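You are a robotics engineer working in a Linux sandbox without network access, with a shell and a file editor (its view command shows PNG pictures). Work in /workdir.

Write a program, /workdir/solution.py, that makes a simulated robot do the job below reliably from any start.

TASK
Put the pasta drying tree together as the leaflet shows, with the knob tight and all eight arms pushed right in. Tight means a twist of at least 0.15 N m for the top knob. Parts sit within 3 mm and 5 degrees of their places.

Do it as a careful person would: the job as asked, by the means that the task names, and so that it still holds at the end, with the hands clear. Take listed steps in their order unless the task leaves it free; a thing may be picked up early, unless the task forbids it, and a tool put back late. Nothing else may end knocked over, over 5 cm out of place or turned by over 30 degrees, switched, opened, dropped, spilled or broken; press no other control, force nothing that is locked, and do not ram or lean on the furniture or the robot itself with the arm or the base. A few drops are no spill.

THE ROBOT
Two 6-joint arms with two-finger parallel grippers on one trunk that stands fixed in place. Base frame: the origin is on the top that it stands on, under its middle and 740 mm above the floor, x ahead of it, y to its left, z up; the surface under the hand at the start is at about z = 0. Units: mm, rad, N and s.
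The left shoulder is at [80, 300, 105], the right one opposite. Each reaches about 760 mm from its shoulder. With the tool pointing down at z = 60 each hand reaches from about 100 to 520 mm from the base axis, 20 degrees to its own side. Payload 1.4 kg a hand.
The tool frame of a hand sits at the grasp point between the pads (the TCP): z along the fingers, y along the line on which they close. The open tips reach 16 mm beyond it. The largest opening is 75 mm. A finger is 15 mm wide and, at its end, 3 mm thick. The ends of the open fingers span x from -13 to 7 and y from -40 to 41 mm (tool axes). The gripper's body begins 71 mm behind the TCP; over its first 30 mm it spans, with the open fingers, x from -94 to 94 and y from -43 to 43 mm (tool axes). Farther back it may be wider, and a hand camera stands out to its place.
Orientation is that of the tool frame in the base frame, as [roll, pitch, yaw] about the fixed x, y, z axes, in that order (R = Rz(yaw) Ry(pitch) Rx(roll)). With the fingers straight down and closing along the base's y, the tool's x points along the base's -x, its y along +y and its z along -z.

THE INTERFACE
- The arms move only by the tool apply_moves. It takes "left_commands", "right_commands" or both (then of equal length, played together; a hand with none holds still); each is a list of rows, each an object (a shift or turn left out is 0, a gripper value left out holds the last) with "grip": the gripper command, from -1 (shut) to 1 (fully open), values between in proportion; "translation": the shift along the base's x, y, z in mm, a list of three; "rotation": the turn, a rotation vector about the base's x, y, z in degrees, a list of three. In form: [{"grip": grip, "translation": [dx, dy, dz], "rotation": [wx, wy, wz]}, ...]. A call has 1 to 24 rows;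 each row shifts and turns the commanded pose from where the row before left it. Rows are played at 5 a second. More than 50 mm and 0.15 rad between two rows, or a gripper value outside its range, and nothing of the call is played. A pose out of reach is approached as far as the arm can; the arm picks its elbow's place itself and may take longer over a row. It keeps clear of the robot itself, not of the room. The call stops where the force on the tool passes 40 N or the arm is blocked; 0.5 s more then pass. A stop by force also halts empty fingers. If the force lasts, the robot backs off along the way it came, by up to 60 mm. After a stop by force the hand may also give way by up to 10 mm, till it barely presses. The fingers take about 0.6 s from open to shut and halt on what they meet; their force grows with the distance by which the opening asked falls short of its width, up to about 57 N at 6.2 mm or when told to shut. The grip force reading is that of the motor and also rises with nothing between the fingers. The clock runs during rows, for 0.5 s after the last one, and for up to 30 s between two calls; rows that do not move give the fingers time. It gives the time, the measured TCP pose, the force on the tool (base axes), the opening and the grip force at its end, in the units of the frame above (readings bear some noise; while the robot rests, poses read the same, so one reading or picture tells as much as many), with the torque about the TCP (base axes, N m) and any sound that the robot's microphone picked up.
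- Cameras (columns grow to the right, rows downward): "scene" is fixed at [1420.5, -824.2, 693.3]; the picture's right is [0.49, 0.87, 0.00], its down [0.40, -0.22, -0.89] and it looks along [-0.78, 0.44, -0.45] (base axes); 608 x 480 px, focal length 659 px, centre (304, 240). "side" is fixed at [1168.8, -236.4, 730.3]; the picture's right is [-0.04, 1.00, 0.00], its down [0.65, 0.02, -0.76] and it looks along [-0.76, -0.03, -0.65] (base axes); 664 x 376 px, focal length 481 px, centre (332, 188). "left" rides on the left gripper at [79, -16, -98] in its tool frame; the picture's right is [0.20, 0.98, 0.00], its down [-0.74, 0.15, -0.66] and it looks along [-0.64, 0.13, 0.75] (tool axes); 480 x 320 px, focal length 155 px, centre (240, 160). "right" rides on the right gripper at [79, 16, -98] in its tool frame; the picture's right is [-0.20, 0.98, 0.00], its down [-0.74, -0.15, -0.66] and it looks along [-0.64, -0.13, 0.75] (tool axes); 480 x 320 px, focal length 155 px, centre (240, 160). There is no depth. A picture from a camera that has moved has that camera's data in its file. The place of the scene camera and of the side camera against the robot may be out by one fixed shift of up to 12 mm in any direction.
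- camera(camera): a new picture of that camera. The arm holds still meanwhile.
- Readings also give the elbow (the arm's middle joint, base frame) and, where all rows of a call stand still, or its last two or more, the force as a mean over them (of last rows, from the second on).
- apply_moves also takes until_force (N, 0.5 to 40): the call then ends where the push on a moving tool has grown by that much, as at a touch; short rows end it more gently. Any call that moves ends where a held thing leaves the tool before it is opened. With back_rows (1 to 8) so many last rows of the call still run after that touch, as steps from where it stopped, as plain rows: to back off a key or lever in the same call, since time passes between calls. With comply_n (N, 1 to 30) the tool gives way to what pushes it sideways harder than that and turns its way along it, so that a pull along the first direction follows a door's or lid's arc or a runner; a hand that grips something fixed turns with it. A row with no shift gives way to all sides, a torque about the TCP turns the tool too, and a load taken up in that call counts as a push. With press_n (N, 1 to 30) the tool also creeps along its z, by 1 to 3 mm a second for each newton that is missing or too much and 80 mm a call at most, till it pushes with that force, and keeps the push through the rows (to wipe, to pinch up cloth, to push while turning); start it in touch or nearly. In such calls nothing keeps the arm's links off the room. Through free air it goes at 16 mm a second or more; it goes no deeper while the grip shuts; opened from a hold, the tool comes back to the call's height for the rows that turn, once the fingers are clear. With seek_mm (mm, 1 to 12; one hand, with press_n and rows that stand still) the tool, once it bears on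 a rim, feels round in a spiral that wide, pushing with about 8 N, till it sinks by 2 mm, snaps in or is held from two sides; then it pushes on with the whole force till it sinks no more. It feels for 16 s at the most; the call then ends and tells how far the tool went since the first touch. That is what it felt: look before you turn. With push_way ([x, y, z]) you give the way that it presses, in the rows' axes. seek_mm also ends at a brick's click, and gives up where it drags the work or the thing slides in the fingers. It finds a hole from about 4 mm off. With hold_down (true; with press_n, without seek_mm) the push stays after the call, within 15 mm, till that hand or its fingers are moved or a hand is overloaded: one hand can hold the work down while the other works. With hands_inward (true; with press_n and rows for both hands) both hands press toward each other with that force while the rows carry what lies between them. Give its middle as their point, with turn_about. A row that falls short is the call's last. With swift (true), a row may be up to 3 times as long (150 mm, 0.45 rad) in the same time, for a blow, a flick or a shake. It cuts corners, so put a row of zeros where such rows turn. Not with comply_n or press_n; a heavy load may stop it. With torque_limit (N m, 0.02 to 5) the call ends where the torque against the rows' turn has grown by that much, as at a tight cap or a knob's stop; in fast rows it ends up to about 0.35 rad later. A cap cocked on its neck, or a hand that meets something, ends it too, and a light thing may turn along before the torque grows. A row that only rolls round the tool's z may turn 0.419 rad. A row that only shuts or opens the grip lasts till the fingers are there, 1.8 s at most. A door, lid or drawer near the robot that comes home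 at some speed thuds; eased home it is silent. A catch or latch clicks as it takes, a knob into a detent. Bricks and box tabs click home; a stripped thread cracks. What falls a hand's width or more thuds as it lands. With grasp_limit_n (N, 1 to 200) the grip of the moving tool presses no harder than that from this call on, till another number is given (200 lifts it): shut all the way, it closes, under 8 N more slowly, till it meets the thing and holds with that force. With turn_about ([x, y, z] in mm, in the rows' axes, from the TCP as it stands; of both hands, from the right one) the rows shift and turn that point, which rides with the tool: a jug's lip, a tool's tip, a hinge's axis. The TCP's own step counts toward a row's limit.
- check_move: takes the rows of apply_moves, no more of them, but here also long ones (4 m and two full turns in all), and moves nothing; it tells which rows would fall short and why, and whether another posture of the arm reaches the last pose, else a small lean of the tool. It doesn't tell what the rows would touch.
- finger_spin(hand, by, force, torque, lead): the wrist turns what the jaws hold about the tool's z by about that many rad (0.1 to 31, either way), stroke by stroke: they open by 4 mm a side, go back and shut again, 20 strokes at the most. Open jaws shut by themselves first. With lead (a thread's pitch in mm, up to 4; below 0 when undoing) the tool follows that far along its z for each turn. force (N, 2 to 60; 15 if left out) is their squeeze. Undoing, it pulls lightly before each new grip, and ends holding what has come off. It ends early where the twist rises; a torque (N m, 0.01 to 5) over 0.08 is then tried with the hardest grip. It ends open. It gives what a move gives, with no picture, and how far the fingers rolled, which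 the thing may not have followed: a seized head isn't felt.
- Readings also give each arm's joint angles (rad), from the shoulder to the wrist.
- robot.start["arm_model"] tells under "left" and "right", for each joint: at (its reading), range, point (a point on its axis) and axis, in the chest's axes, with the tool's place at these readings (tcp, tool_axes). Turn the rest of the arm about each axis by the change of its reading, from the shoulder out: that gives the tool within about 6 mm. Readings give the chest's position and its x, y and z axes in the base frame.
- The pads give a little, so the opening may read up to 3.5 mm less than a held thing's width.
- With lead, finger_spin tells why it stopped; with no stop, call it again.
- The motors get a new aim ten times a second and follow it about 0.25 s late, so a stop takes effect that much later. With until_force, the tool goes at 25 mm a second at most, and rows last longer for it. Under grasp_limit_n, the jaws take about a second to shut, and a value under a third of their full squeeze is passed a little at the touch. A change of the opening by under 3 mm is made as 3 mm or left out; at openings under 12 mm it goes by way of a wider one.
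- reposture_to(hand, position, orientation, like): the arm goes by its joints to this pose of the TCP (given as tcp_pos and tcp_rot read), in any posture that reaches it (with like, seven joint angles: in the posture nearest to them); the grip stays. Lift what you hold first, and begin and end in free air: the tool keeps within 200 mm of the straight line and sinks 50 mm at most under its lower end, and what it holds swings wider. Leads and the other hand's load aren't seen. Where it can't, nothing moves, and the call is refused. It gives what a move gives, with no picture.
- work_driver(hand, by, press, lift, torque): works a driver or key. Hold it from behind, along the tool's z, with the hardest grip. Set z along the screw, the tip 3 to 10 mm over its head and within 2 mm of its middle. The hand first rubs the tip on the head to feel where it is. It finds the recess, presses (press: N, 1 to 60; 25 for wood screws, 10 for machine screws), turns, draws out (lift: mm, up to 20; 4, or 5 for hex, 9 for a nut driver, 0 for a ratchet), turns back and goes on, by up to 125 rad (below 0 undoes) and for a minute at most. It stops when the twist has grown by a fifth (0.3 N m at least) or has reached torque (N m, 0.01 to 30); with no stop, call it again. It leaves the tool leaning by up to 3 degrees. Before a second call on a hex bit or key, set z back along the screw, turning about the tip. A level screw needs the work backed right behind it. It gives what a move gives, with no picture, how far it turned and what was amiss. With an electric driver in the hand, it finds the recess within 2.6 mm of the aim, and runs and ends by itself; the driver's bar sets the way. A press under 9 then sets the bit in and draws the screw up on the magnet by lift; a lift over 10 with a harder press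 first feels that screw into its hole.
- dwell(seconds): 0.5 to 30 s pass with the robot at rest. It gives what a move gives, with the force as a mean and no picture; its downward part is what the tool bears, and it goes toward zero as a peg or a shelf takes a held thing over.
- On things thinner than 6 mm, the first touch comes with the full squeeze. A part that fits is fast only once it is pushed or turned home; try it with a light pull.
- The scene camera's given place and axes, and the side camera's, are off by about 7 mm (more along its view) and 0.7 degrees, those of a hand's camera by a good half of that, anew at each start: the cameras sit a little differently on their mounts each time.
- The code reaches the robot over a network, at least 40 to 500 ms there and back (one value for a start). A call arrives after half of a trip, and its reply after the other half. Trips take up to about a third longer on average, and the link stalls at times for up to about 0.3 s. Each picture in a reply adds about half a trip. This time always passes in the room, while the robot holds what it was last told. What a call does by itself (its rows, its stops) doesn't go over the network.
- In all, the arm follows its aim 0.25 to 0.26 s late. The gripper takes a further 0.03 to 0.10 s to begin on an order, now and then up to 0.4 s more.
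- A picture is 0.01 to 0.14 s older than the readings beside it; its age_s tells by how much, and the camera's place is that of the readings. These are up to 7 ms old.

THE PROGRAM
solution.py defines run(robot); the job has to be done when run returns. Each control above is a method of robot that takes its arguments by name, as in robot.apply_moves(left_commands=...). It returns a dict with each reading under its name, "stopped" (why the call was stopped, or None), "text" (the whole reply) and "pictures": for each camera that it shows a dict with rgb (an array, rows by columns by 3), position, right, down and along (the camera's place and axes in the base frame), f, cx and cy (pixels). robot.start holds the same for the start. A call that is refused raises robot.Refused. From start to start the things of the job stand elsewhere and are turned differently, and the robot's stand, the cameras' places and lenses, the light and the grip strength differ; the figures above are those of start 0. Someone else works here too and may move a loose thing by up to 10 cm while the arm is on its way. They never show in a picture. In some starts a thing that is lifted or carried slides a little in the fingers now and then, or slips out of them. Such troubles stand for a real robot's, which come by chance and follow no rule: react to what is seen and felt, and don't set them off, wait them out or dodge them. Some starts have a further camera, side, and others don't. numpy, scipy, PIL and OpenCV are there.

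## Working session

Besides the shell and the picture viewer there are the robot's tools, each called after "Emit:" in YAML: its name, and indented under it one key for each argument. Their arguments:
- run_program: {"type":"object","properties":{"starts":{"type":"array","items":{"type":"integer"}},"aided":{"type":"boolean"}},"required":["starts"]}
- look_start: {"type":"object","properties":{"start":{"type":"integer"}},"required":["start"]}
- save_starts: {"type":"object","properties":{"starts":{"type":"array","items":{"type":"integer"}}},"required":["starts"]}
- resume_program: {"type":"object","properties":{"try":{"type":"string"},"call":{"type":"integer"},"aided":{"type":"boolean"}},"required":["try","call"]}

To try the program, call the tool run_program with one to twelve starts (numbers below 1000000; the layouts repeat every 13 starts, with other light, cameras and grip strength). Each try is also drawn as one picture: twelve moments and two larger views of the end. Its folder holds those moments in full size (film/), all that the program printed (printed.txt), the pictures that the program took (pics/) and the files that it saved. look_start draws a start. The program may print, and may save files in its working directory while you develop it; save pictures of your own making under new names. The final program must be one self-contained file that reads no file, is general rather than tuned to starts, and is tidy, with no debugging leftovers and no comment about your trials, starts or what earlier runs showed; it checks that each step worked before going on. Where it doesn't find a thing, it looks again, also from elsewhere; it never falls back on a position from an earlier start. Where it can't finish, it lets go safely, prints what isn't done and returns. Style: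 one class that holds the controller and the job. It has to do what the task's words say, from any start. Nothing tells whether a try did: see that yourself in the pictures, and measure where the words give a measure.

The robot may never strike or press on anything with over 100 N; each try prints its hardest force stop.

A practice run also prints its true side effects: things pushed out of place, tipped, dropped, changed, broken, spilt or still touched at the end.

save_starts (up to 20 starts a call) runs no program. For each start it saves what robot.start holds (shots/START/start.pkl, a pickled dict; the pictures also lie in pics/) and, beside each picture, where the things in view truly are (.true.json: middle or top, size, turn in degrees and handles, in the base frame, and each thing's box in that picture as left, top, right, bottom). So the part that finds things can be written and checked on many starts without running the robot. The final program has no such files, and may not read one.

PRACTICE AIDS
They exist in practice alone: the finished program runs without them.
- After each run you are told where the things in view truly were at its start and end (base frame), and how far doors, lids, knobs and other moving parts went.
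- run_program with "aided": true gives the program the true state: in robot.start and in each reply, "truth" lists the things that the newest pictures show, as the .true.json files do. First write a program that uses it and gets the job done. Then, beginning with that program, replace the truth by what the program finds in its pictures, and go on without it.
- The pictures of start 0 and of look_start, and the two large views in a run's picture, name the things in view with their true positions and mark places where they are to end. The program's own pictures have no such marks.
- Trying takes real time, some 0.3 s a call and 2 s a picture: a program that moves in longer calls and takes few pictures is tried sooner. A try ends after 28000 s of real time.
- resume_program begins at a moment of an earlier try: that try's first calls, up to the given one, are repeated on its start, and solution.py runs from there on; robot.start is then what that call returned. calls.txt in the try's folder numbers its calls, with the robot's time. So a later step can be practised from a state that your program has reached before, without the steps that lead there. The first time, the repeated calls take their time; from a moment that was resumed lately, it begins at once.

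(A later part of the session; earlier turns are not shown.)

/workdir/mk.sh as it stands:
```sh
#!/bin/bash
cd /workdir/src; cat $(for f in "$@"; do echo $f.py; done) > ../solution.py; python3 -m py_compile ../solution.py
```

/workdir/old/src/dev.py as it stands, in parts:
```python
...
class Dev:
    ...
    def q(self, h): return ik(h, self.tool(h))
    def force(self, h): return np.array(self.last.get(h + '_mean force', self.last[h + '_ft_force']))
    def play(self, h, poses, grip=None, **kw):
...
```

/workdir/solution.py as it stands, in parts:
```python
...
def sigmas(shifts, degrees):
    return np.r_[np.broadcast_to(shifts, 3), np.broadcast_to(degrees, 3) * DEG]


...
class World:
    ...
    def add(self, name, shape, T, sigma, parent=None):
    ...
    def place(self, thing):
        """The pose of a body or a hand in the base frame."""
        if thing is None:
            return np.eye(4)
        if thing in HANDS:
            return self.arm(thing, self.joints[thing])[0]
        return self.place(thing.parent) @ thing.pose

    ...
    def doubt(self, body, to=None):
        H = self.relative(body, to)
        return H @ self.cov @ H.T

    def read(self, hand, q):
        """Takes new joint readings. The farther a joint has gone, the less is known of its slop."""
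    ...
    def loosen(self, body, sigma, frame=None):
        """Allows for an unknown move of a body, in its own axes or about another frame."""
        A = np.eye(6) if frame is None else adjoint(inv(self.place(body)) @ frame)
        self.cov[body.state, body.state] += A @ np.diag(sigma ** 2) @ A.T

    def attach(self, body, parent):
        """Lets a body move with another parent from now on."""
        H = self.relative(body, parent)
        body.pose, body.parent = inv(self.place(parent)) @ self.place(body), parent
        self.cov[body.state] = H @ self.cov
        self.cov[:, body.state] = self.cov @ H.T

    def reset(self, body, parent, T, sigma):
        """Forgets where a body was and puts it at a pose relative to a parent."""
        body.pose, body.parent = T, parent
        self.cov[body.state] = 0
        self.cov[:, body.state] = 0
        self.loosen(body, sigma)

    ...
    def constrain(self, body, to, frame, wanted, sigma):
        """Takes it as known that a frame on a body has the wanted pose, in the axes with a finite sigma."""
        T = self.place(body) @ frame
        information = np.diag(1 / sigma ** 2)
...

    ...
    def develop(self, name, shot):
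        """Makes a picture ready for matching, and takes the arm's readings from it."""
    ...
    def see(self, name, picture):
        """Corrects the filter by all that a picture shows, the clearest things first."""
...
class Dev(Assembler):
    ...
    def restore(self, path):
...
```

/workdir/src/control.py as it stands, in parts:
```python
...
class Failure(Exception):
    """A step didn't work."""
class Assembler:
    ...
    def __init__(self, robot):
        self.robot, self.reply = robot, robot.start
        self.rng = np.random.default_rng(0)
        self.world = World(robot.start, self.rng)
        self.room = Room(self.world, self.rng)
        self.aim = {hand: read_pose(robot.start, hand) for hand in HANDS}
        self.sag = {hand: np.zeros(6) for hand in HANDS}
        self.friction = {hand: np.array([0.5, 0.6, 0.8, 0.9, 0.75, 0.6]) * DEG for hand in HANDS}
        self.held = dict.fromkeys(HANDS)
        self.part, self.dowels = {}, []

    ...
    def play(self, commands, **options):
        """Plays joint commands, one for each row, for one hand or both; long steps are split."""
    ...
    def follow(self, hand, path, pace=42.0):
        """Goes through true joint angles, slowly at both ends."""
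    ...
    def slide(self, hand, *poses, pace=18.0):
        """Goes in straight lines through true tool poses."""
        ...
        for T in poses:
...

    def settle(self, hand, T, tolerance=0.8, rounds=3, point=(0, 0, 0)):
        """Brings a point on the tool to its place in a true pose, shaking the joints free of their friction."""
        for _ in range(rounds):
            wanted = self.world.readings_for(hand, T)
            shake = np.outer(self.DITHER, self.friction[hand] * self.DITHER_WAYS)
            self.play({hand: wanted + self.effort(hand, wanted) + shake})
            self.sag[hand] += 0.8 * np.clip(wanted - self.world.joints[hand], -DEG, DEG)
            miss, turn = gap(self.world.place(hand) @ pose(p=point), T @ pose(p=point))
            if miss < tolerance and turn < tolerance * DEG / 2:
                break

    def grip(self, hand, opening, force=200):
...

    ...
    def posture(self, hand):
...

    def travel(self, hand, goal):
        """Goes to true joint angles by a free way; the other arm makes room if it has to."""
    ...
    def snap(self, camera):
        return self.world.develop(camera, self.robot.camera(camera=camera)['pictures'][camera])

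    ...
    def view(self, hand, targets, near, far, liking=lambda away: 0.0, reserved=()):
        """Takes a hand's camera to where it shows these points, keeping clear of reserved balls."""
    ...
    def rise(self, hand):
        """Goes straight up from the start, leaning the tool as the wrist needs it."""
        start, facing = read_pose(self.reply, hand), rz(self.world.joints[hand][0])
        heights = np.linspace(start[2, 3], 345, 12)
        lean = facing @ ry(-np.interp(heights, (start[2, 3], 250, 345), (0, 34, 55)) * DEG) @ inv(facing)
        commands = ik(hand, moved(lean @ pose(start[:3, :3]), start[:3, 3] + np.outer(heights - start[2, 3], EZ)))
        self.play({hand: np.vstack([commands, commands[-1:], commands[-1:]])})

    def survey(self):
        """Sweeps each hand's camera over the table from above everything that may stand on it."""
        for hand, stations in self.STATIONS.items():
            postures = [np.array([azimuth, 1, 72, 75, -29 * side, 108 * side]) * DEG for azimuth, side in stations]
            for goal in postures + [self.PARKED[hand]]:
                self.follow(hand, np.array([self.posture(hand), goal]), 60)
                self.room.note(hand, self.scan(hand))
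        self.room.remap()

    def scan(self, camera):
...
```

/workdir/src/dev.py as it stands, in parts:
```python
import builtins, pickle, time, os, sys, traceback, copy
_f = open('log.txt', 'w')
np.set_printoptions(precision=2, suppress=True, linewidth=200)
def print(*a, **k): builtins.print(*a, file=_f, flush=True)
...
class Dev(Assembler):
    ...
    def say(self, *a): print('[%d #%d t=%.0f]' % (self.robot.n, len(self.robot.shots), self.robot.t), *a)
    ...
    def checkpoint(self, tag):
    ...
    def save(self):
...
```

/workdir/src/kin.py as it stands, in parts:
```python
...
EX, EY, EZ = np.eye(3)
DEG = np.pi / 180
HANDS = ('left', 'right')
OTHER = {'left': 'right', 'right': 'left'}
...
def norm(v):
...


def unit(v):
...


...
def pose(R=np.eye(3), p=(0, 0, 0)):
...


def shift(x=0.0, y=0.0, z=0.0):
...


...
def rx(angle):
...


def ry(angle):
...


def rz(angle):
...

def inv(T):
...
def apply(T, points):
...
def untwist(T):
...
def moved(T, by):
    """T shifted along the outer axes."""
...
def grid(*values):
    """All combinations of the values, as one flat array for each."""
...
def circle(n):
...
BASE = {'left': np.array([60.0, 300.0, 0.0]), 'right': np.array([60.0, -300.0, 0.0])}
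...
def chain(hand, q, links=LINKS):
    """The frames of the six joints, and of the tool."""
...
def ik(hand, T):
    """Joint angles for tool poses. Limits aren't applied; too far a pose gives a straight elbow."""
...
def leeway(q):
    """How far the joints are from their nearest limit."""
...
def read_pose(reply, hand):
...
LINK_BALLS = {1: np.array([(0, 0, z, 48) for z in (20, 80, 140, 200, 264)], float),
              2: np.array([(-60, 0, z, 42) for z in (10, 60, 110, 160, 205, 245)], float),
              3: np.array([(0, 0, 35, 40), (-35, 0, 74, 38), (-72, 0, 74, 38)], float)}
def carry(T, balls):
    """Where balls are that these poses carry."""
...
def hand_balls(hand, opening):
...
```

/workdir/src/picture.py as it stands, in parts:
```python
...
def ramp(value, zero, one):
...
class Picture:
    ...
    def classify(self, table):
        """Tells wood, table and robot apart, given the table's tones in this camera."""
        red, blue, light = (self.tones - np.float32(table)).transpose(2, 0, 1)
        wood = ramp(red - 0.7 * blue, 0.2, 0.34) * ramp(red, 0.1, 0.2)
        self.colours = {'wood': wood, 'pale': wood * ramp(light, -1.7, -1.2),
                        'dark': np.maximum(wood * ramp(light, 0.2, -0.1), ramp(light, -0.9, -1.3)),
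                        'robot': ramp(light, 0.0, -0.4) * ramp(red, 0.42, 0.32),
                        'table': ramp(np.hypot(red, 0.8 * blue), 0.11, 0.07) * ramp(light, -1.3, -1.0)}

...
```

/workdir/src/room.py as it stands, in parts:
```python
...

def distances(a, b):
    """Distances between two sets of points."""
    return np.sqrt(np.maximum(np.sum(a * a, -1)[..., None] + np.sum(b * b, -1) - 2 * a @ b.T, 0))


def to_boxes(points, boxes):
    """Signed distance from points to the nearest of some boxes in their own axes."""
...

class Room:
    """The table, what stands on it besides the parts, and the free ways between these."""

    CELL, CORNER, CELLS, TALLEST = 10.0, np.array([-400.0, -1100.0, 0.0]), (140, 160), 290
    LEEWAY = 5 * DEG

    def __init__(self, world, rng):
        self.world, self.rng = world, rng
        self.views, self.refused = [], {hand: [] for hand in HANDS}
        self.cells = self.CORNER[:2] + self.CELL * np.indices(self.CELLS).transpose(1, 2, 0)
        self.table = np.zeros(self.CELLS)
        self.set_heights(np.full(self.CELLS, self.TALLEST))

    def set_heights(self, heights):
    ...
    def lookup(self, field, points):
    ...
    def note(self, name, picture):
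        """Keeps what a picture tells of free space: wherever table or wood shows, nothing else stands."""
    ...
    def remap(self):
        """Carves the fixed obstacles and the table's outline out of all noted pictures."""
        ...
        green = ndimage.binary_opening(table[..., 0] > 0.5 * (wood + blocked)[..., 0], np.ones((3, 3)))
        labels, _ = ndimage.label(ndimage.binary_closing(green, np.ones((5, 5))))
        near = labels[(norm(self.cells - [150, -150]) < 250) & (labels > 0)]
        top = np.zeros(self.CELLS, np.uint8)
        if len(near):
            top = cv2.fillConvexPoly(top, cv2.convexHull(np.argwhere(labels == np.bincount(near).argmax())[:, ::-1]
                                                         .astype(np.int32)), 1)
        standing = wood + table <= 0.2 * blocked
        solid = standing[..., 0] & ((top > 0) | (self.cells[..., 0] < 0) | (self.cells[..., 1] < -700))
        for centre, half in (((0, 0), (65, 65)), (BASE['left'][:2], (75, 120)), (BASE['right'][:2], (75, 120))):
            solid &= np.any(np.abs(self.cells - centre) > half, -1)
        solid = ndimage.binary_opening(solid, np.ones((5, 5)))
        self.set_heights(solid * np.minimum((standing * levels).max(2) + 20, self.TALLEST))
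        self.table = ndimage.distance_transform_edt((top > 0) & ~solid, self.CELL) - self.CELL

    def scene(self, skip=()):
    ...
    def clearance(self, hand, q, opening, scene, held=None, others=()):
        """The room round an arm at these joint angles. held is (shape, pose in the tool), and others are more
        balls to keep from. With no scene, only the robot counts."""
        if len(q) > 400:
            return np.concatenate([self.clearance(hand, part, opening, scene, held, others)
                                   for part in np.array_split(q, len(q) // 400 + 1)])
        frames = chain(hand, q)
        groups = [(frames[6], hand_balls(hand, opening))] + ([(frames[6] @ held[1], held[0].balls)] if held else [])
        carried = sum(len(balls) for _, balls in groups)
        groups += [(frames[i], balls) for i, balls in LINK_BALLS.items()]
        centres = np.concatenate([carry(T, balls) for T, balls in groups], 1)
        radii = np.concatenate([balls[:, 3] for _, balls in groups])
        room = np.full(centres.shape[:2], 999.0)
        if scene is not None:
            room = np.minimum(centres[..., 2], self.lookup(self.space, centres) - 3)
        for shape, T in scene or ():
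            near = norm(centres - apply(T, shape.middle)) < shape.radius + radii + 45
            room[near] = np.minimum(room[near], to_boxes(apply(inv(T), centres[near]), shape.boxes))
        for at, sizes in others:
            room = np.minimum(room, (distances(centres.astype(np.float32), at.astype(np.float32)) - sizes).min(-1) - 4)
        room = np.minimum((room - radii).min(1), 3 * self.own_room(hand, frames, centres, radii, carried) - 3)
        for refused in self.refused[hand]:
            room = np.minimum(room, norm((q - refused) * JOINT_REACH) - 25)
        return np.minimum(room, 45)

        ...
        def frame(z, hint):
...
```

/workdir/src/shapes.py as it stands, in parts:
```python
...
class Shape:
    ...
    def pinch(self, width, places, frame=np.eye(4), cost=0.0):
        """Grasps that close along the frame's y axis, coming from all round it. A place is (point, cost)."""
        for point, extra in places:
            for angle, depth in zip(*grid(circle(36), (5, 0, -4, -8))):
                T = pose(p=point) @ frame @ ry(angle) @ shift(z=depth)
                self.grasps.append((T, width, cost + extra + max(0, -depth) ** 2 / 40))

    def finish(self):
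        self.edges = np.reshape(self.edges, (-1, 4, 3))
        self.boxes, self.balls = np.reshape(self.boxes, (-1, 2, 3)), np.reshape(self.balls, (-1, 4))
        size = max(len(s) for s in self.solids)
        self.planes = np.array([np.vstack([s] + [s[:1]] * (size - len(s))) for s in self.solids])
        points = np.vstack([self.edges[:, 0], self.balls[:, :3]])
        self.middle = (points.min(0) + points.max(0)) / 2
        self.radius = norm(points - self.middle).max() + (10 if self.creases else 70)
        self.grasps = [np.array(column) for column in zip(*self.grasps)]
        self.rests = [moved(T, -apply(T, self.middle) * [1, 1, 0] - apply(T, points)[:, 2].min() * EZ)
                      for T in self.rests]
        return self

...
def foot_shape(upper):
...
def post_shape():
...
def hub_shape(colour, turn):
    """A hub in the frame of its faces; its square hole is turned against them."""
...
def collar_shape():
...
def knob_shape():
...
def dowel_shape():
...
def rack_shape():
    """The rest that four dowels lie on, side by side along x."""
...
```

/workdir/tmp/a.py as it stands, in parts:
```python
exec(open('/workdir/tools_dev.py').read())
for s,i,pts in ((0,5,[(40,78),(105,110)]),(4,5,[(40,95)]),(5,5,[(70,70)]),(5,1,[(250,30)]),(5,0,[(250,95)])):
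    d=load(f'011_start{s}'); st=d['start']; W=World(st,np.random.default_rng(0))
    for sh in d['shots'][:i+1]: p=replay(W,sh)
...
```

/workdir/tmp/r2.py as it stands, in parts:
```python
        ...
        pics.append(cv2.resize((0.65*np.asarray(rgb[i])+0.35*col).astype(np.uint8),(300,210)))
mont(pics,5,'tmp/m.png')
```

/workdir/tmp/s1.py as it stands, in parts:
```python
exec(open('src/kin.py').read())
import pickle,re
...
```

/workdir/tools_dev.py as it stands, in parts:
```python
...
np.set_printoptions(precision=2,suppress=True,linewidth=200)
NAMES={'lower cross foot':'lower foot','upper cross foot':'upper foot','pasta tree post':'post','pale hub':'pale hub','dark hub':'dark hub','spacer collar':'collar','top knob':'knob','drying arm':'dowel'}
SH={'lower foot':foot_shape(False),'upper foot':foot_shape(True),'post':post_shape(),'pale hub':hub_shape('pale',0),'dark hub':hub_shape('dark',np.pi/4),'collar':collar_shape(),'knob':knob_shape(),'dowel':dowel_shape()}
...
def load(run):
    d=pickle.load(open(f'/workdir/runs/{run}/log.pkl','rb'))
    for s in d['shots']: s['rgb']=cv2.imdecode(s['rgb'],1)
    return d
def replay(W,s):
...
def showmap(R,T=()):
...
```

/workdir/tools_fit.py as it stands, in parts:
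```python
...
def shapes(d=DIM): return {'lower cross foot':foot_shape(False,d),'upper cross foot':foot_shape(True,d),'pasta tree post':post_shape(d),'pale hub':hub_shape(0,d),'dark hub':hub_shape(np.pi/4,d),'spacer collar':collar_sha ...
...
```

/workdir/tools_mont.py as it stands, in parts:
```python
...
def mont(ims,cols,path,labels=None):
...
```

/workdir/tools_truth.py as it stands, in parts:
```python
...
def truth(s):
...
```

```bash
cd /workdir && python3 - <<'E'
s=open('src/picture.py').read()
s=s.replace("""        wood = ramp(red - 0.7 * blue, 0.2, 0.34) * ramp(red, 0.1, 0.2)
""","""        glare = ramp(self.image[..., 0], 238, 248) * ramp(blue, 0.09, 0.03)
        wood = np.maximum(glare, ramp(red - 0.7 * blue, 0.2, 0.34) * ramp(red, 0.1, 0.2))
""")
open('src/picture.py','w').write(s)

s=open('src/shapes.py').read()
s=s.replace("""        self.grasps = [np.array(column) for column in zip(*self.grasps)]
""","""        self.grasps = [np.array(column) for column in zip(*filter(self.leaves_room, self.grasps))]
""")
s=s.replace("""    def finish(self):
""","""    def leaves_room(self, grasp):
        balls = hand_balls('right', grasp[1] + 8)
        return np.min(to_boxes(apply(grasp[0], balls[:, :3]), self.boxes) - balls[:, 3]) > 3

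    def finish(self):
""")
open('src/shapes.py','w').write(s)

r=open('src/room.py').read()
a=r.index('def distances(a, b):'); b=r.index('class Room:')
helpers=r[a:b]; r=r[:a]+r[b:]
k=open('src/kin.py').read()
open('src/kin.py','w').write(k+'\n\n'+helpers.rstrip()+'\n')
r=r.replace("""        solid = standing[..., 0] & ((top > 0) | (self.cells[..., 0] < 0) | (self.cells[..., 1] < -700))
        for centre, half in (((0, 0), (65, 65)), (BASE['left'][:2], (75, 120)), (BASE['right'][:2], (75, 120))):
            solid &= np.any(np.abs(self.cells - centre) > half, -1)
        solid = ndimage.binary_opening(solid, np.ones((5, 5)))
        self.set_heights(solid * np.minimum((standing * levels).max(2) + 20, self.TALLEST))
        self.table = ndimage.distance_transform_edt((top > 0) & ~solid, self.CELL) - self.CELL
""","""        spots = self.cells[top > 0]
        front = unit(np.linalg.eigh(np.cov(spots.T))[1][:, 0])
        front = min((rz(a)[:2, :2] @ front * np.sign(front[0]) for a in np.arange(-12, 13) * DEG),
                    key=lambda way: np.ptp(spots @ way))
        depth = self.cells @ front - min(spots @ front)
        own = np.any([np.all(np.abs(self.cells - centre) < half, -1) for centre, half in self.FOOTPRINTS], 0)
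        solid = ndimage.binary_opening(standing[..., 0] & ~own & ((top > 0) | (depth < 400)), np.ones((5, 5)))
        overhang = ndimage.binary_dilation(solid, np.ones((11, 11))) & ~own
        standing &= solid[..., None] | (overhang[..., None] & (blocked > 1))
        standing = ndimage.binary_opening(standing, np.ones((3, 3, 1)))
        heights = np.minimum((standing * (levels + 20)).max(2), self.TALLEST)
        self.wall = np.r_[front, 0], min(spots @ front)
        self.set_heights(heights)
        self.table = ndimage.distance_transform_edt((top > 0) & ~own & (heights == 0), self.CELL) - self.CELL
""")
r=r.replace("""    LEEWAY = 5 * DEG
""","""    FOOTPRINTS = (((0, 0), (65, 65)), (BASE['left'][:2], (60, 115)), (BASE['right'][:2], (60, 115)))
    LEEWAY = 5 * DEG
""")
r=r.replace("""        self.table = np.zeros(self.CELLS)
""","""        self.table, self.wall = np.zeros(self.CELLS), (EX, -200.0)
""")
r=r.replace("""            room = np.minimum(centres[..., 2], self.lookup(self.space, centres) - 3)
""","""            room = np.min([centres[..., 2], self.lookup(self.space, centres) - 3,
                           centres @ self.wall[0] - self.wall[1] - 10], 0)
""")
open('src/room.py','w').write(r)

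s=open('src/control.py').read()
s=s.replace("""        start, facing = read_pose(self.reply, hand), rz(self.world.joints[hand][0])
""","""        start, azimuth = read_pose(self.reply, hand), self.world.joints[hand][0]
        facing = rz(azimuth)
""")
s=s.replace("""        self.play({hand: np.vstack([commands, commands[-1:], commands[-1:]])})
""","""        commands[:, 0] += 0.06 * azimuth
        self.play({hand: np.vstack([commands[:1], commands, commands[-1:], commands[-1:]])})
""")
s=s.replace('''"""Goes straight up from the start, leaning the tool as the wrist needs it."""''','''"""Goes up from the start, leaning the tool as the wrist needs it; an arm that is swung aside goes on a bit."""''')
s=s.replace("""            for goal in postures + [self.PARKED[hand]]:
                self.follow(hand, np.array([self.posture(hand), goal]), 60)
                self.room.note(hand, self.scan(hand))
""","""            for goal in postures:
                self.follow(hand, np.array([self.posture(hand), goal]), 60)
                self.room.note(hand, self.scan(hand))
""")
open('src/control.py','w').write(s)
E
cat > src/job.py <<'E'

    # ------------------------------------------------------------ grasping and placing

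    BACK = 45

    @staticmethod
    def gape(width):
        """The opening with which the fingers come to a thing of this width, and leave it."""
        return min(75.0, width + (22 if width > 20 else 12))

    def strain(self, hand, stages, opening, scene):
        """What it costs to pass through tool poses (stage, choice); infinite where it can't be done."""
        q = ik(hand, stages)
        spare = leeway(q).min(0)
        cost = np.where(spare > self.room.LEEWAY, 12 * ramp(spare, 25 * DEG, 0) ** 3, np.inf)
        room = np.full(len(cost), np.inf)
        for stage in q:
            fit = np.isfinite(cost)
            if fit.any():
                room[fit] = np.minimum(room[fit], self.room.clearance(hand, stage[fit], opening, scene))
                cost[room < 1.5] = np.inf
        return cost + 5 * ramp(room, 12, 0) ** 2

    def rate(self, hand, part, places, way):
        """For each grasp of a part: the least cost of having it at one of these places, from where it moves by
        way, and the grasp's symmetric twin that has this cost."""
        poses, widths, _ = part.shape.grasps
        frames = np.reshape(places, (-1, 1, 1, 4, 4))
        twins = np.broadcast_to(part.shape.symmetries[:, None] @ poses, (len(frames), len(part.shape.symmetries)) + poses.shape)
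        tools, twins = (a.reshape(-1, len(poses), 4, 4) for a in (frames @ twins, twins))
        cost, scene = np.full(tools.shape[:2], np.inf), self.room.scene([part])
        for width in np.unique(widths):
            chosen = (widths == width) & (tools[..., 2, 2] < 0.3)
            T = tools[chosen]
            cost[chosen] = self.strain(hand, np.array([T, T @ shift(z=-self.BACK), moved(T, way)]), self.gape(width), scene)
        return cost.min(0), twins[cost.argmin(0), np.arange(len(poses))]

    def choose(self, part, start, goals, way, hands=HANDS):
        """The best hand and grasp to take a part from one place to one of the goals: cost, hand, grasp, width."""
        options = []
        for hand in hands:
            cost, twins = self.rate(hand, part, start, 40 * EZ)
            if np.isfinite(cost).any():
                cost = cost + part.shape.grasps[2] + self.rate(hand, part, goals, way)[0]
            options.append((cost.min(), hand, twins[cost.argmin()], part.shape.grasps[1][cost.argmin()]))
        return min(options, key=lambda option: option[0])

    def pick(self, hand, part, grasp, width):
        """Takes a part with the tool at a pose in the part's frame, and lifts it."""
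        world = self.world
        self.grip(hand, self.gape(width))
        self.travel(hand, ik(hand, world.place(part) @ grasp @ shift(z=-self.BACK)))
        self.look(hand)
        self.say('hover', part.name, part.seen == world.looks, untwist(inv(world.place(hand)) @ world.place(part) @ grasp) * U, np.sqrt(np.diag(world.doubt(part, hand))) * U) #D
        if part.seen != world.looks:
            raise Failure(f"the {part.name} isn't where it was")
        self.slide(hand, world.place(part) @ grasp @ shift(z=-0.6 * self.BACK), world.place(part) @ grasp)
        self.say('at grasp', untwist(inv(world.place(hand)) @ world.place(part) @ grasp) * U) #D
        opening = self.grip(hand, 0, 40)
        if not width - 5 < opening < width + 3:
            self.release(hand, width)
            raise Failure(f'the fingers missed the {part.name}')
        world.attach(part, hand)
        world.loosen(part, sigmas((0.7, 4, 0.7), (4, 1.5, 4)), world.place(hand))
        world.constrain(part, hand, grasp, world.place(hand), sigmas((np.inf, 0.4, np.inf), (0.5, np.inf, 0.5)))
        self.held[hand], self.width[hand] = part, width
        self.slide(hand, moved(world.place(hand), 40 * EZ))
        self.look(hand)
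        self.say('lifted', opening, part.seen == world.looks, untwist(part.pose @ grasp) * U, np.sqrt(np.diag(world.doubt(part, hand))) * U) #D

    def release(self, hand, width):
        self.grip(hand, self.gape(width))
        self.held[hand] = None
        self.slide(hand, self.world.place(hand) @ shift(z=-self.BACK))

    def twin(self, hand, goals, way):
        """That one of the goals and their symmetric twins which suits the part as it is held."""
        part = self.held[hand]
        goals = (np.reshape(goals, (-1, 1, 4, 4)) @ part.shape.symmetries).reshape(-1, 4, 4)
        T = goals @ inv(part.pose)
        cost = self.strain(hand, np.array([T, T @ shift(z=-self.BACK), moved(T, way)]), self.gape(self.width[hand]),
                           self.room.scene([part]))
        if np.isinf(cost.min()):
            raise Failure(f"the {part.name} can't be put in its place as it is held")
        return goals[cost.argmin()]

    def put(self, hand, goals):
        """Sets the held part down on the table."""
        world, part = self.world, self.held[hand]
        goal = self.twin(hand, goals, 40 * EZ)
        self.travel(hand, ik(hand, moved(goal, 40 * EZ) @ inv(part.pose)))
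        self.look(hand)
        self.slide(hand, moved(goal, -1.5 * EZ) @ inv(part.pose))
        self.say('put', untwist(inv(goal) @ world.place(part)) * U) #D
        world.reset(part, None, goal, sigmas(0.2, 0.1))
        world.loosen(part, sigmas((4, 4, 0), (0, 0, 2.5)), pose(p=apply(goal, part.shape.middle)))
        self.release(hand, self.width[hand])
        self.look(hand)
        self.say('after put', part.seen == world.looks, untwist(inv(goal) @ world.place(part)) * U) #D

    def arm_at(self, hand, tools):
        """The balls of an arm and of what it holds, at these tool poses."""
        frames, part = chain(hand, ik(hand, tools)), self.held[hand]
        groups = [(tools, hand_balls(hand, 75))] + [(frames[i], balls) for i, balls in LINK_BALLS.items()]
        groups += [(tools @ part.pose, part.shape.balls)] if part else []
        return (np.vstack([carry(T, balls).reshape(-1, 3) for T, balls in groups]),
                np.concatenate([np.tile(balls[:, 3], len(tools)) for _, balls in groups]))

    def watch(self, hand, points, tools):
        """Brings the other hand's camera to where it shows these points from the side. True if there is such a place."""
        own = unit(apply(tools[0] @ self.world.cameras[hand].pose, (0, 0, 0)) - points.mean(0))
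        return self.view(OTHER[hand], points, 130, 260, lambda away: -3 * (away @ own) ** 2 - 2 * away[:, 2] ** 2,
                         [self.arm_at(hand, tools)])

    def mate(self, hand, base, seat, mouth, depth, clear):
        """Lowers the held part into its seat, a pose in the base's frame. It enters at the point mouth, when it is
        still depth above the seat, and is free of the base from clear on."""
        world, part = self.world, self.held[hand]
        seat = inv(world.place(base)) @ self.twin(hand, world.place(base) @ seat, (clear + 20) * EZ)

        def tool(height, aside=(0, 0)):
            return world.place(base) @ moved(seat, (*aside, height)) @ inv(part.pose)

        def state():
            return untwist(inv(world.place(base)) @ world.place(part) @ inv(seat) @ pose(p=apply(np.eye(4), mouth) - depth * EZ)) - np.r_[np.array(mouth) - depth * EZ, 0, 0, 0]

        def look():
            for camera in cameras:
                self.look(camera)
                self.say('   look', camera, [p.seen == world.looks for p in (part, base)], state() * U, np.sqrt(np.diag(world.doubt(part, base))) * U) #D

        self.travel(hand, ik(hand, tool(clear + 20)))
        points = apply(world.place(base), np.array(mouth) + [(0, 0, -12), (0, 0, 0), (0, 0, 12)])
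        cameras = [hand] + [OTHER[hand]] * self.watch(hand, points, np.array([tool(depth), tool(0), tool(clear + 20)]))
        look()
        tip = apply(part.pose @ inv(seat), np.array(mouth) - depth * EZ)
        self.slide(hand, tool(depth + 5))
        self.settle(hand, tool(depth + 5), point=tip)
        look()
        self.checkpoint(part.name.replace(' ', '_')) #D
        for aside in ((0, 0), (0.8, 0), (-0.8, 0), (0, 0.8), (0, -0.8)):
            self.slide(hand, tool(depth + 1.5, aside))
            self.say('  near', state() * U) #D
            self.settle(hand, tool(depth - 5, aside), rounds=1, learn=False)
            self.say('  tried', aside, state() * U, self.reply[hand + '_ft_force']) #D
            if state()[2] < depth - 2.5:
                break
            self.slide(hand, tool(depth + 5))
            look()
        else:
            raise Failure(f"the {part.name} doesn't go in")
        self.slide(hand, tool(-2), pace=6)
        self.say('  down', state() * U, self.reply[hand + '_ft_force']) #D
        self.settle(hand, tool(-3), rounds=1, learn=False)
        self.say('  home', state() * U, self.reply[hand + '_ft_force']) #D
        world.reset(part, base, seat, sigmas(0.5, 0.7))
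        self.release(hand, self.width[hand])
        look()

    def fit(self, name, base, seat, mouth, depth, clear):
        part, base = self.part[name], self.part[base]
        cost, hand, grasp, width = self.choose(part, self.world.place(part), self.world.place(base) @ seat, (clear + 20) * EZ)
        self.say('FIT', name, cost, hand, untwist(grasp) * U, ik(hand, self.world.place(part) @ grasp) / DEG) #D
        if np.isinf(cost):
            raise Failure(f'no grasp for the {name}')
        self.pick(hand, part, grasp, width)
        self.mate(hand, base, seat, mouth, depth, clear)

    def choose_site(self):
        """Where the lower foot is to lie."""
        world, room = self.world, self.room
        x, y, yaw = grid(np.arange(200, 440, 10), np.arange(-240, 40, 10), circle(24)[:12])
        sites = shift(x, y) @ rz(yaw)
        cross = np.vstack([self.part['lower foot'].shape.balls[:, :3] @ R[:3, :3] for R in rz(circle(4)[:2])])
        cost = np.hypot(x - 300, y + 100) / 25 + np.where(room.lookup(room.table, sites[:, :2, 3]) > 100, 0, np.inf)
        for part in world.parts:
            if part.name not in ('lower foot', 'dowel'):
                back = inv(world.place(part))
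                balls = cross[:len(cross) // (2 if part.name == 'upper foot' else 1)]
                apart = to_boxes(apply(back, carry(sites, balls)), part.shape.boxes).min(1) - 15
                cost += 20 * ramp(apart, 25, 5)
        self.say('site', cost.min(), x[cost.argmin()], y[cost.argmin()], yaw[cost.argmin()] / DEG) #D
        return sites[cost.argmin()]

    def lay_foot(self):
        part, site = self.part['lower foot'], self.choose_site()
        cost, hand, grasp, width = self.choose(part, self.world.place(part), site, 40 * EZ)
        self.say('LAY', cost, hand, untwist(grasp) * U) #D
        self.pick(hand, part, grasp, width)
        self.put(hand, site)

    STEPS = (('upper foot', 'lower foot', rz(np.pi / 2), (0, 0, 30), 30, 30),
             ('post', 'upper foot', shift(z=2), (0, 0, 30), 28, 28),
             ('pale hub', 'post', shift(z=208), (0, 0, 290), 82, 92),
             ('collar', 'post', shift(z=234), (0, 0, 290), 56, 66),
             ('dark hub', 'post', shift(z=264) @ rz(np.pi / 4), (0, 0, 290), 26, 36))
E
python3 - <<'E'
s=open('/workdir/src/control.py').read()
s=s.replace("rounds=3, point=(0, 0, 0)):","rounds=3, point=(0, 0, 0), learn=True):")
s=s.replace("self.sag[hand] += 0.8 * np.clip(","self.sag[hand] += 0.8 * learn * np.clip(")
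s=s.replace("""        self.held = dict.fromkeys(HANDS)
""","""        self.held, self.width = dict.fromkeys(HANDS), {}
""")
open('/workdir/src/control.py','w').write(s)
s=open('/workdir/src/dev.py').read()
s+='''    def cheat(self):
        SH={'lower foot':foot_shape(False),'upper foot':foot_shape(True),'post':post_shape(),'pale hub':hub_shape('pale',0),'dark hub':hub_shape('dark',np.pi/4),'collar':collar_shape(),'knob':knob_shape(),'dowel':dowel_shape()}
        for t in self.robot.truth:
            n=NAMES.get(t['name'])
            if not n: continue
            c=np.array(t['centre']);R=rz(t['yaw']*DEG)
            T=moved(R@rx(-np.pi/2),c-150*(R@rx(-np.pi/2))[:3,2]) if n=='post' else moved(R@rx(np.pi/2),c) if n=='dowel' else moved(R,[c[0],c[1],0])
            b=self.world.add(n,SH[n],T,sigmas(0.2,0.1)); self.world.loosen(b,sigmas((2,2,0),(0,0,1.5)),pose(p=c))
            if n=='dowel': self.dowels.append(b)
            else: self.part[n]=b
        self.racks=[]
        for g in (self.dowels[:4],self.dowels[4:]):
            T=moved(g[0].pose@rx(-np.pi/2),0); T[:3,3]=np.mean([b.pose[:3,3] for b in g],0)*[1,1,0]
            self.racks.append(self.world.add('rack',rack_shape(),T,sigmas(0.2,0.1)))
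'''
open('/workdir/src/dev.py','w').write(s)
E
cat > src/x1.py <<'E'

def run(robot):
    d = Dev(robot)
    try:
        d.cheat()
        for c, shot in robot.start['pictures'].items():
            p = d.world.develop(c, shot); d.world.see(c, p)
            if c not in HANDS: d.room.note(c, p)
        for h in HANDS: d.rise(h)
        d.survey()
        d.say([(p.name, p.seen, p.missed) for p in d.world.parts])
        d.checkpoint('survey')
        d.lay_foot()
        for step in d.STEPS: d.fit(*step); d.checkpoint('done_' + step[0].replace(' ', '_'))
    except Exception:
        print(traceback.format_exc())
    finally:
        d.save()
E
./mk.sh kin shapes picture world room control job dev x1
cat > tmp/o1.py <<'E'
# offline: replay survey with truth parts, test planning
exec(open('/workdir/tools_dev.py').read())
src=open('/workdir/solution.py').read().replace("open('log.txt', 'w')","sys.stdout"); exec(compile(src,'/workdir/solution.py','exec'))
class Fake: Refused=Exception
ims=[]
for s in (0,4,5):
    L=load(f'011_start{s}'); rb=Fake(); rb.start=L['start']; d=Dev(rb); d.cheat(); W=d.world; t0=time.time()
    for c in ('scene','side'): p=W.develop(c,rb.start['pictures'][c]); W.see(c,p); d.room.note(c,p)
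    for sh in L['shots']: p=replay(W,sh); W.see(sh['cam'],p); d.room.note(sh['cam'],p)
    d.room.remap(); ims.append(showmap(d.room,truth(s))); print([(p.name[:7],p.seen,p.missed) for p in W.parts],d.room.wall,time.time()-t0)
    site=d.choose_site(); p=d.part['lower foot']; o=d.choose(p,p.pose,site,40*EZ); print(o[0],o[1]); p.pose=site
    for name,base,seat,mouth,depth,clear in d.STEPS:
        p=d.part[name]; t0=time.time(); G=W.place(d.part[base])@seat; o=d.choose(p,p.pose,G,(clear+20)*EZ); print(name,'%.1f'%o[0],o[1],ik(o[1],p.pose@o[2])/DEG,'%.1fs'%(time.time()-t0)); p.pose=G
mont(ims,3,'tmp/m.png')
E
./py tmp/o1.py
```

```text
[('lower f', 12, -1), ('upper f', 13, -1), ('post', 12, -1), ('pale hu', 13, 11), ('dowel', 11, -1), ('dowel', 10, 11), ('dowel', 10, 11), ('dowel', 11, -1), ('dark hu', 10, 11), ('dowel', 13, -1), ('dowel', 13, -1), ('dowel', 13, -1), ('dowel', 13, -1), ('collar', 12, 11), ('knob', 13, -1), ('rack', -1, -1), ('rack', -1, -1)] (array([0.71, 0.7 , 0.  ]), np.float64(-396.0701738136372)) 2.895383596420288
[0 #0 t=0] site 3.2249030993194197 340 -30 90.0
4.2028654379156745 right
upper foot 4.6 right [ 58.12  21.58 101.14  49.14  -5.83 -35.24] 0.1s
post 7.7 right [-20.15  32.38  92.69  48.62 -19.02 108.67] 0.0s
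pale hub inf left [ -48.91  119.84   13.76 -133.59   -0.    -86.85] 0.2s
collar 6.1 left [-86.52  35.8   89.34  28.58 -44.19 -54.7 ] 0.3s
dark hub inf left [ -62.67  109.69   13.76 -123.45   -0.     61.27] 0.1s
[('lower f', 13, -1), ('upper f', 13, -1), ('post', 10, 8), ('pale hu', 11, -1), ('dowel', 10, 2), ('dowel', 10, -1), ('dowel', 4, 10), ('dowel', 10, -1), ('dark hu', 3, -1), ('dowel', 13, -1), ('dowel', 13, 6), ('dowel', 13, -1), ('dowel', 13, -1), ('collar', 13, -1), ('knob', 13, -1), ('rack', -1, -1), ('rack', -1, -1)] (array([1.  , 0.01, 0.  ]), np.float64(-309.1391611670244)) 2.696103811264038
[0 #0 t=0] site 0.0 300 -100 14.999999999999998
3.9704963358505703 right
upper foot 4.1 right [47.88 27.16 94.04 58.78 -0.02 37.09] 0.1s
post 5.3 right [-52.72   2.57 127.96  26.49 -19.81 -38.6 ] 0.0s
pale hub inf left [ -76.8   118.69   13.76 -132.43   -0.01   -4.34] 0.1s
collar 6.1 right [ 81.68   5.17 137.77 -12.64  -6.37  -5.36] 0.3s
dark hub inf left [ -82.97  107.93   13.76 -121.7    -0.01  -66.64] 0.1s
[('lower f', 13, -1), ('upper f', 13, -1), ('post', 11, -1), ('pale hu', 11, -1), ('dowel', 11, 5), ('dowel', 11, 10), ('dowel', 11, -1), ('dowel', 11, -1), ('dark hu', 11, -1), ('dowel', 13, -1), ('dowel', 13, -1), ('dowel', 13, -1), ('dowel', 13, -1), ('collar', 12, -1), ('knob', 13, -1), ('rack', -1, -1), ('rack', -1, -1)] (array([0.71, 0.71, 0.  ]), np.float64(-396.59249476814875)) 2.866210460662842
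[0 #0 t=0] site 1.131370849898476 280 -80 29.999999999999996
4.149875040163401 right
upper foot 4.5 right [ 32.99  12.57 116.71  49.64   9.94 -96.36] 0.1s
post inf left [-41.37  95.84  13.76 160.26  79.52  89.9 ] 0.0s
pale hub inf left [ -66.28  115.39   13.76 -129.15   -0.   -131.66] 0.1s
collar 6.1 left [-78.27  43.85  76.    31.14 -42.68 -50.73] 0.3s
dark hub inf left [ -57.88  109.45   13.76 -123.21   -0.02 -173.61] 0.0s
```

```bash
cd /workdir && cat > tmp/hdr.py <<'E'
exec(open('/workdir/tools_dev.py').read())
src=open('/workdir/solution.py').read().replace("open('log.txt', 'w')","sys.stdout"); exec(compile(src,'/workdir/solution.py','exec'))
class Fake: Refused=Exception
def offline(run):
    L=load(run); rb=Fake(); rb.start=L['start']; d=Dev(rb); d.cheat(); W=d.world
    for c in ('scene','side'): p=W.develop(c,rb.start['pictures'][c]); W.see(c,p); d.room.note(c,p)
    for sh in L['shots'][:12]: p=replay(W,sh); W.see(sh['cam'],p); d.room.note(sh['cam'],p)
    d.room.remap(); return d
def restored(run,tag):
    rb=Fake(); rb.start=pickle.load(open(f'/workdir/runs/{run}/log.pkl','rb'))['start']; d=Dev(rb); d.restore(f'/workdir/runs/{run}/ck_{tag}.pkl'); return d
E
cat > tmp/o2.py <<'E'
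exec(open('/workdir/tmp/hdr.py').read())
d=offline('011_start4'); p=d.part['pale hub']; print(len(p.shape.grasps[0]))
G=shift(300,-100,210)@rz(15*DEG)
for h in HANDS:
    a=d.rate(h,p,p.pose,40*EZ)[0]; b=d.rate(h,p,G,112*EZ)[0]; c=d.rate(h,p,G,10*EZ)[0]
    g,w,_=p.shape.grasps; ang=np.round(np.arctan2(g[:,0,2],-g[:,2,2])/DEG)
    for x in (a,b,c): print(h,sorted(set(ang[np.isfinite(x)&(w>50)].astype(int).tolist())))
E
./py tmp/o2.py
```

```text
576
left []
left [-130, -120, -110, -100, -90, -80, 50, 60, 70, 80, 90, 100]
left [-140, -130, -120, -110, -100, -90, -80, 40, 50, 60, 70, 80, 90, 100]
right [-170, -160, -150, -40, -30, -20, -10, 0, 10, 20, 30, 140, 150, 160, 170, 180]
right [-130, 50]
right [-150, -140, -130, 30, 40, 50]
```

View /workdir/tmp/m.png

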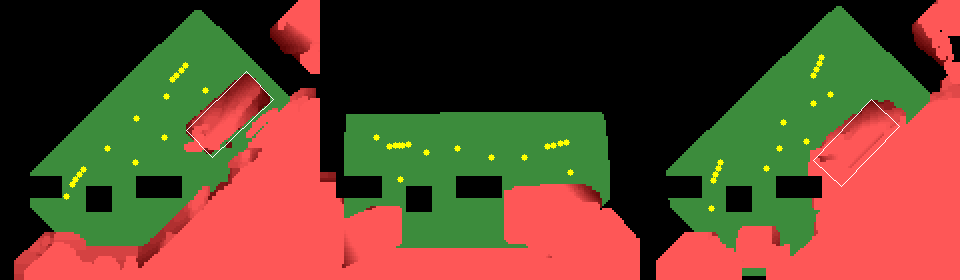

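```bash
cd /workdir && cat > tmp/a.py <<'E'
exec(open('/workdir/tools_dev.py').read())
t=np.arange(0,181)*DEG
for z in (225,280,315,325,340):
    out=[]
    for r in (250,300,350,400,450,500,550,600):
        T=shift(60+r,-300,z)@ry(np.pi-t); ok=leeway(ik('right',T))>5*DEG
        out.append('%d:%s-%s'%(r,*((t[ok].min()/DEG).round().astype(int),(t[ok].max()/DEG).round().astype(int))) if ok.any() else '-')
    print(z,out)
t=np.arange(-90,91)*DEG
out=[]
for r in (100,150,200,250,300,350,400,450,500,550,600,650,700,720):
    T=shift(60+r,-300,15)@ry(np.pi-t); ok=leeway(ik('right',T))>5*DEG
    out.append('%d:%s..%s'%(r,*((t[ok].min()/DEG).round().astype(int),(t[ok].max()/DEG).round().astype(int))) if ok.any() else '-')
print(out)
E
./py tmp/a.py
```

```text
225 ['250:17-67', '300:17-86', '350:19-112', '400:22-111', '450:27-110', '500:34-112', '550:43-114', '600:53-118']
280 ['250:30-73', '300:29-119', '350:29-120', '400:32-118', '450:36-118', '500:44-119', '550:52-121', '600:61-124']
315 ['250:37-78', '300:36-129', '350:36-125', '400:38-123', '450:43-123', '500:50-123', '550:58-125', '600:66-129']
325 ['250:39-80', '300:38-130', '350:38-127', '400:40-125', '450:45-124', '500:52-125', '550:60-126', '600:68-130']
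340 ['250:42-83', '300:41-132', '350:41-129', '400:43-127', '450:48-126', '500:55-127', '550:62-128', '600:70-132']
['100:-66..19', '150:-52..31', '200:-41..45', '250:-33..53', '300:-25..61', '350:-17..76', '400:-10..80', '450:-1..83', '500:8..87', '550:20..90', '600:31..90', '650:43..90', '700:56..90', '720:62..90']
```

```bash
cd /workdir && python3 - <<'E'
s=open('src/shapes.py').read()
s=s.replace("zip(*grid(circle(36), (5, 0, -4, -8)))","zip(*grid(circle(72), (5, 0, -4, -8)))")
open('src/shapes.py','w').write(s)
s=open('src/job.py').read()
a=s.index('    def choose(self'); b=s.index('    def pick(self')
s=s[:a]+'''    def rates(self, part, places, way=40 * EZ):
        return {hand: self.rate(hand, part, places, way) for hand in HANDS}

    @staticmethod
    def choose(part, start, goal):
        """The best grasp to take a part from one rated place to another: its cost, hand, pose and width."""
        _, widths, costs = part.shape.grasps
        totals = np.array([costs + start[hand][0] + goal[hand][0] for hand in HANDS])
        hand, best = np.unravel_index(totals.argmin(), totals.shape)
        return totals.min(), HANDS[hand], start[HANDS[hand]][1][best], widths[best]

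    def spots(self, part, count):
        """Some poses in which a part could lie on the table, clear of everything and of the tree's site."""
        rng, room, shape, n = self.rng, self.room, part.shape, 4000
        spots = shift(rng.uniform(80, 620, n), rng.uniform(-700, 220, n)) @ rz(rng.uniform(0, 2 * np.pi, n))
        spots = spots @ np.array(shape.rests)[rng.integers(len(shape.rests), size=n)]
        centres, radii = carry(spots, shape.balls), shape.balls[:, 3]
        apart = room.lookup(room.table, centres[..., :2])
        for other, T in room.scene([part]) + [(self.part['lower foot'].shape, self.site @ R) for R in rz(circle(4)[:2])]:
            apart = np.minimum(apart, to_boxes(apply(inv(T), centres), other.boxes))
        return spots[np.argsort(-np.minimum((apart - radii).min(1), 30), kind='stable')[:count]]

    def fetch(self, part, goals, way=40 * EZ):
        """Gets a part into a hand that can take it to one of the goals, by way of the table if need be."""
        for fair in (12, 20, 30):
            start, goal = self.rates(part, self.world.place(part)), self.rates(part, goals, way)
            direct, detours = self.choose(part, start, goal), []
            for spot in self.spots(part, 70) if direct[0] > fair else ():
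                between = self.rates(part, spot)
                first = self.choose(part, start, between)
                detours.append((first[0] + min(self.choose(part, between, goal)[0], 1000), first, spot))
            cost, first, spot = min(detours, key=lambda detour: detour[0], default=(np.inf, None, None))
            self.say('FETCH', part.name, 'direct %.1f' % direct[0], direct[1], 'detour %.1f' % cost, first and (first[:2], spot[:3, 3])) #D
            if direct[0] < cost:
                self.pick(direct[1], part, *direct[2:])
                return direct[1]
            if np.isinf(cost):
                break
            self.pick(first[1], part, *first[2:])
            self.put(first[1], spot)
        raise Failure(f'there is no way to grasp the {part.name}')

'''+s[b:]
a=s.index("        cost, hand, grasp, width = self.choose(part, self.world.place(part), self.world.place(base)"); b=s.index("        self.mate(hand, base")
s=s[:a]+"        hand = self.fetch(part, self.world.place(base) @ seat, (clear + 12) * EZ)\n"+s[b:]
a=s.index("        part, site = self.part['lower foot'], self.choose_site()"); b=s.index("    STEPS =")
s=s[:a]+"""        self.site = self.choose_site()
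        self.put(self.fetch(self.part['lower foot'], self.site), self.site)

"""+s[b:]
s=s.replace("clear + 20","clear + 12")
s=s.replace("""        self.grip(hand, self.gape(width))
        self.travel(hand, ik(hand, world.place(part) @ grasp @""","""        self.say('PICK', hand, untwist(grasp) * U, ik(hand, world.place(part) @ grasp) / DEG) #D
        self.grip(hand, self.gape(width))
        self.travel(hand, ik(hand, world.place(part) @ grasp @""")
s=s.replace("(tools[..., 2, 2] < 0.3)","(tools[..., 2, 2] < 0.6)")
open('src/job.py','w').write(s)
E
./mk.sh kin shapes picture world room control job dev x1
cat > tmp/o1.py <<'E'
exec(open('/workdir/tmp/hdr.py').read())
for s in (0,4,5):
    d=offline(f'011_start{s}'); W=d.world
    def pick(hand,part,g,w): d.held[hand]=part
    def put(hand,goal): d.held[hand].pose=goal; d.held[hand]=None
    d.pick,d.put=pick,put; d.lay_foot()
    for name,base,seat,mouth,depth,clear in d.STEPS:
        p=d.part[name]; t0=time.time(); G=W.place(d.part[base])@seat; put(d.fetch(p,G,(clear+12)*EZ),G); print('   %.1fs'%(time.time()-t0))
E
./py tmp/o1.py
```

```text
[0 #0 t=0] site 3.2249030993194197 340 -30 90.0
[0 #0 t=0] FETCH lower foot direct 4.2 right detour inf None
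[0 #0 t=0] FETCH upper foot direct 4.6 right detour inf None
   0.2s
[0 #0 t=0] FETCH post direct 7.7 right detour inf None
   0.2s
[0 #0 t=0] FETCH pale hub direct inf left detour 4.5 ((np.float64(4.482604486553109), 'right'), array([ 459.24, -165.3 ,   29.  ]))
[0 #0 t=0] FETCH pale hub direct 0.0 right detour inf None
   18.7s
[0 #0 t=0] FETCH collar direct 6.0 left detour inf None
   0.9s
[0 #0 t=0] FETCH dark hub direct 12.2 right detour 6.5 ((np.float64(6.472447101718634), 'right'), array([ 266.36, -206.91,   29.  ]))
[0 #0 t=0] FETCH dark hub direct 0.0 right detour inf None
   16.9s
[0 #0 t=0] site 0.0 300 -100 14.999999999999998
[0 #0 t=0] FETCH lower foot direct 4.0 right detour inf None
[0 #0 t=0] FETCH upper foot direct 4.1 right detour inf None
   0.3s
[0 #0 t=0] FETCH post direct 5.2 right detour inf None
   0.1s
[0 #0 t=0] FETCH pale hub direct 10.0 right detour inf None
   0.5s
[0 #0 t=0] FETCH collar direct 6.0 right detour inf None
   0.8s
[0 #0 t=0] FETCH dark hub direct inf left detour 5.5 ((np.float64(5.502998309214589), 'right'), array([ 372.92, -534.65,   29.  ]))
[0 #0 t=0] FETCH dark hub direct 0.0 right detour inf None
   17.6s
[0 #0 t=0] site 1.131370849898476 280 -80 29.999999999999996
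[0 #0 t=0] FETCH lower foot direct 4.1 right detour inf None
[0 #0 t=0] FETCH upper foot direct 4.4 right detour inf None
   0.2s
[0 #0 t=0] FETCH post direct inf left detour inf ((np.float64(inf), 'left'), array([ 586.64, -360.77,   14.  ]))Traceback (most recent call last):
  File "/workdir/tmp/o1.py", line 8, in <module>
    p=d.part[name]; t0=time.time(); G=W.place(d.part[base])@seat; put(d.fetch(p,G,(clear+12)*EZ),G); print('   %.1fs'%(time.time()-t0))
                                                                      ~~~~~~~^^^^^^^^^^^^^^^^^^^
  File "/workdir/solution.py", line 1349, in fetch
    raise Failure(f'there is no way to grasp the {part.name}')
Failure: there is no way to grasp the post
```

```bash
cd /workdir && cat > tmp/o2.py <<'E'
exec(open('/workdir/tmp/hdr.py').read())
d=offline('011_start5'); p=d.part['post']; d.site=shift(280,-80,0)@rz(30*DEG); d.part['lower foot'].pose=d.site; d.part['upper foot'].pose=d.site@rz(np.pi/2)
G=d.site@shift(z=2)
for h in HANDS:
    a=d.rate(h,p,p.pose,40*EZ)[0]; b=d.rate(h,p,G,40*EZ)[0]
    g,w,_=p.shape.grasps; ang=np.round(np.arctan2(np.abs(g[:,0,2])*np.sign(g[:,0,2]*1),-g[:,2,2])/DEG)
    for x in (a,b): print(h,sorted(set(ang[np.isfinite(x)].astype(int).tolist())))
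print(p.pose[:3,2])
E
./py tmp/o2.py
```

```text
left []
left [55, 60, 65, 70, 75, 80, 85, 90, 95, 100]
right []
right []
[-0.67 -0.74 -0.  ]
```

```bash
cd /workdir && python3 - <<'E'
r=open('src/room.py').read()
r=r.replace("""    FOOTPRINTS = (((0, 0), (65, 65)), (BASE['left'][:2], (60, 115)), (BASE['right'][:2], (60, 115)))
""","""    FOOTPRINTS = (((0, 0), 75), (BASE['left'][:2], 125), (BASE['right'][:2], 125))
""")
r=r.replace("np.any([np.all(np.abs(self.cells - centre) < half, -1) for centre, half in self.FOOTPRINTS], 0)","np.any([norm(self.cells - centre) < radius for centre, radius in self.FOOTPRINTS], 0)")
open('src/room.py','w').write(r)
E
./mk.sh kin shapes picture world room control job dev x1;  ./py tmp/o2.py
```

```text
left []
left [55, 60, 65, 70, 75, 80, 85, 90, 95, 100]
right []
right [-65, -60, -55, -50]
[-0.67 -0.74 -0.  ]
```

Emit:
run_program:
  starts: [4]
  aided: true

```text
start 4: the program ran to its end; ended at 487 s after 204 calls; force stops 0; side effects: none; picture: runs/012_start4/film.png
truly, at the start (base frame, mm): lower cross foot middle [258.0, -188.0, 15.0], turned 29.0 degrees; upper cross foot middle [237.0, -33.0, 15.0], turned -169.0 degrees; pasta tree post middle [213.0, -524.0, 14.0], turned 80.0 degrees; pale hub middle [210.0, -359.0, 13.0], turned -81.0 degrees; drying arm middle [286.0, -733.0, 18.0], turned 102.0 degrees; drying arm middle [280.0, -701.0, 18.0], turned 102.0 degrees; drying arm middle [273.0, -670.0, 18.0], turned 102.0 degrees; drying arm middle [266.0, -639.0, 18.0], turned 102.0 degrees; dark hub middle [138.0, -751.0, 13.0], turned -150.0 degrees; drying arm middle [276.0, 57.0, 18.0], turned 95.0 degrees; drying arm middle [273.0, 89.0, 18.0], turned 95.0 degrees; drying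 arm middle [270.0, 121.0, 18.0], turned 95.0 degrees; drying arm middle [267.0, 153.0, 18.0], turned 95.0 degrees; spacer collar middle [104.0, 97.0, 15.0], turned 165.0 degrees; top knob middle [311.0, 218.0, 18.0], turned 149.0 degrees; dowel rest middle [272.0, 104.0, 8.0], turned -175.0 degrees
truly, at the end (base frame, mm): lower cross foot middle [300.0, -100.0, 15.0], turned 15.0 degrees; upper cross foot middle [300.0, -100.0, 15.0], turned -75.0 degrees; pasta tree post middle [300.0, -100.0, 152.0], turned 15.0 degrees; pale hub middle [300.0, -100.0, 223.0], turned 15.0 degrees; drying arm middle [286.0, -733.0, 18.0], turned 102.0 degrees; drying arm middle [280.0, -701.0, 18.0], turned 102.0 degrees; drying arm middle [273.0, -670.0, 18.0], turned 102.0 degrees; drying arm middle [266.0, -639.0, 18.0], turned 102.0 degrees; dark hub middle [300.0, -100.0, 279.0], turned 60.0 degrees; drying arm middle [276.0, 57.0, 18.0], turned 95.0 degrees; drying arm middle [273.0, 89.0, 18.0], turned 95.0 degrees; drying arm middle [270.0, 121.0, 18.0], turned 95.0 degrees; drying arm middle [267.0, 153.0, 18.0], turned 95.0 degrees; spacer collar middle [300.0, -101.0, 251.0], turned 117.0 degrees; top knob middle [311.0, 218.0, 18.0], turned 149.0 degrees; dowel rest middle [272.0, 104.0, 8.0], turned -175.0 degrees
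```

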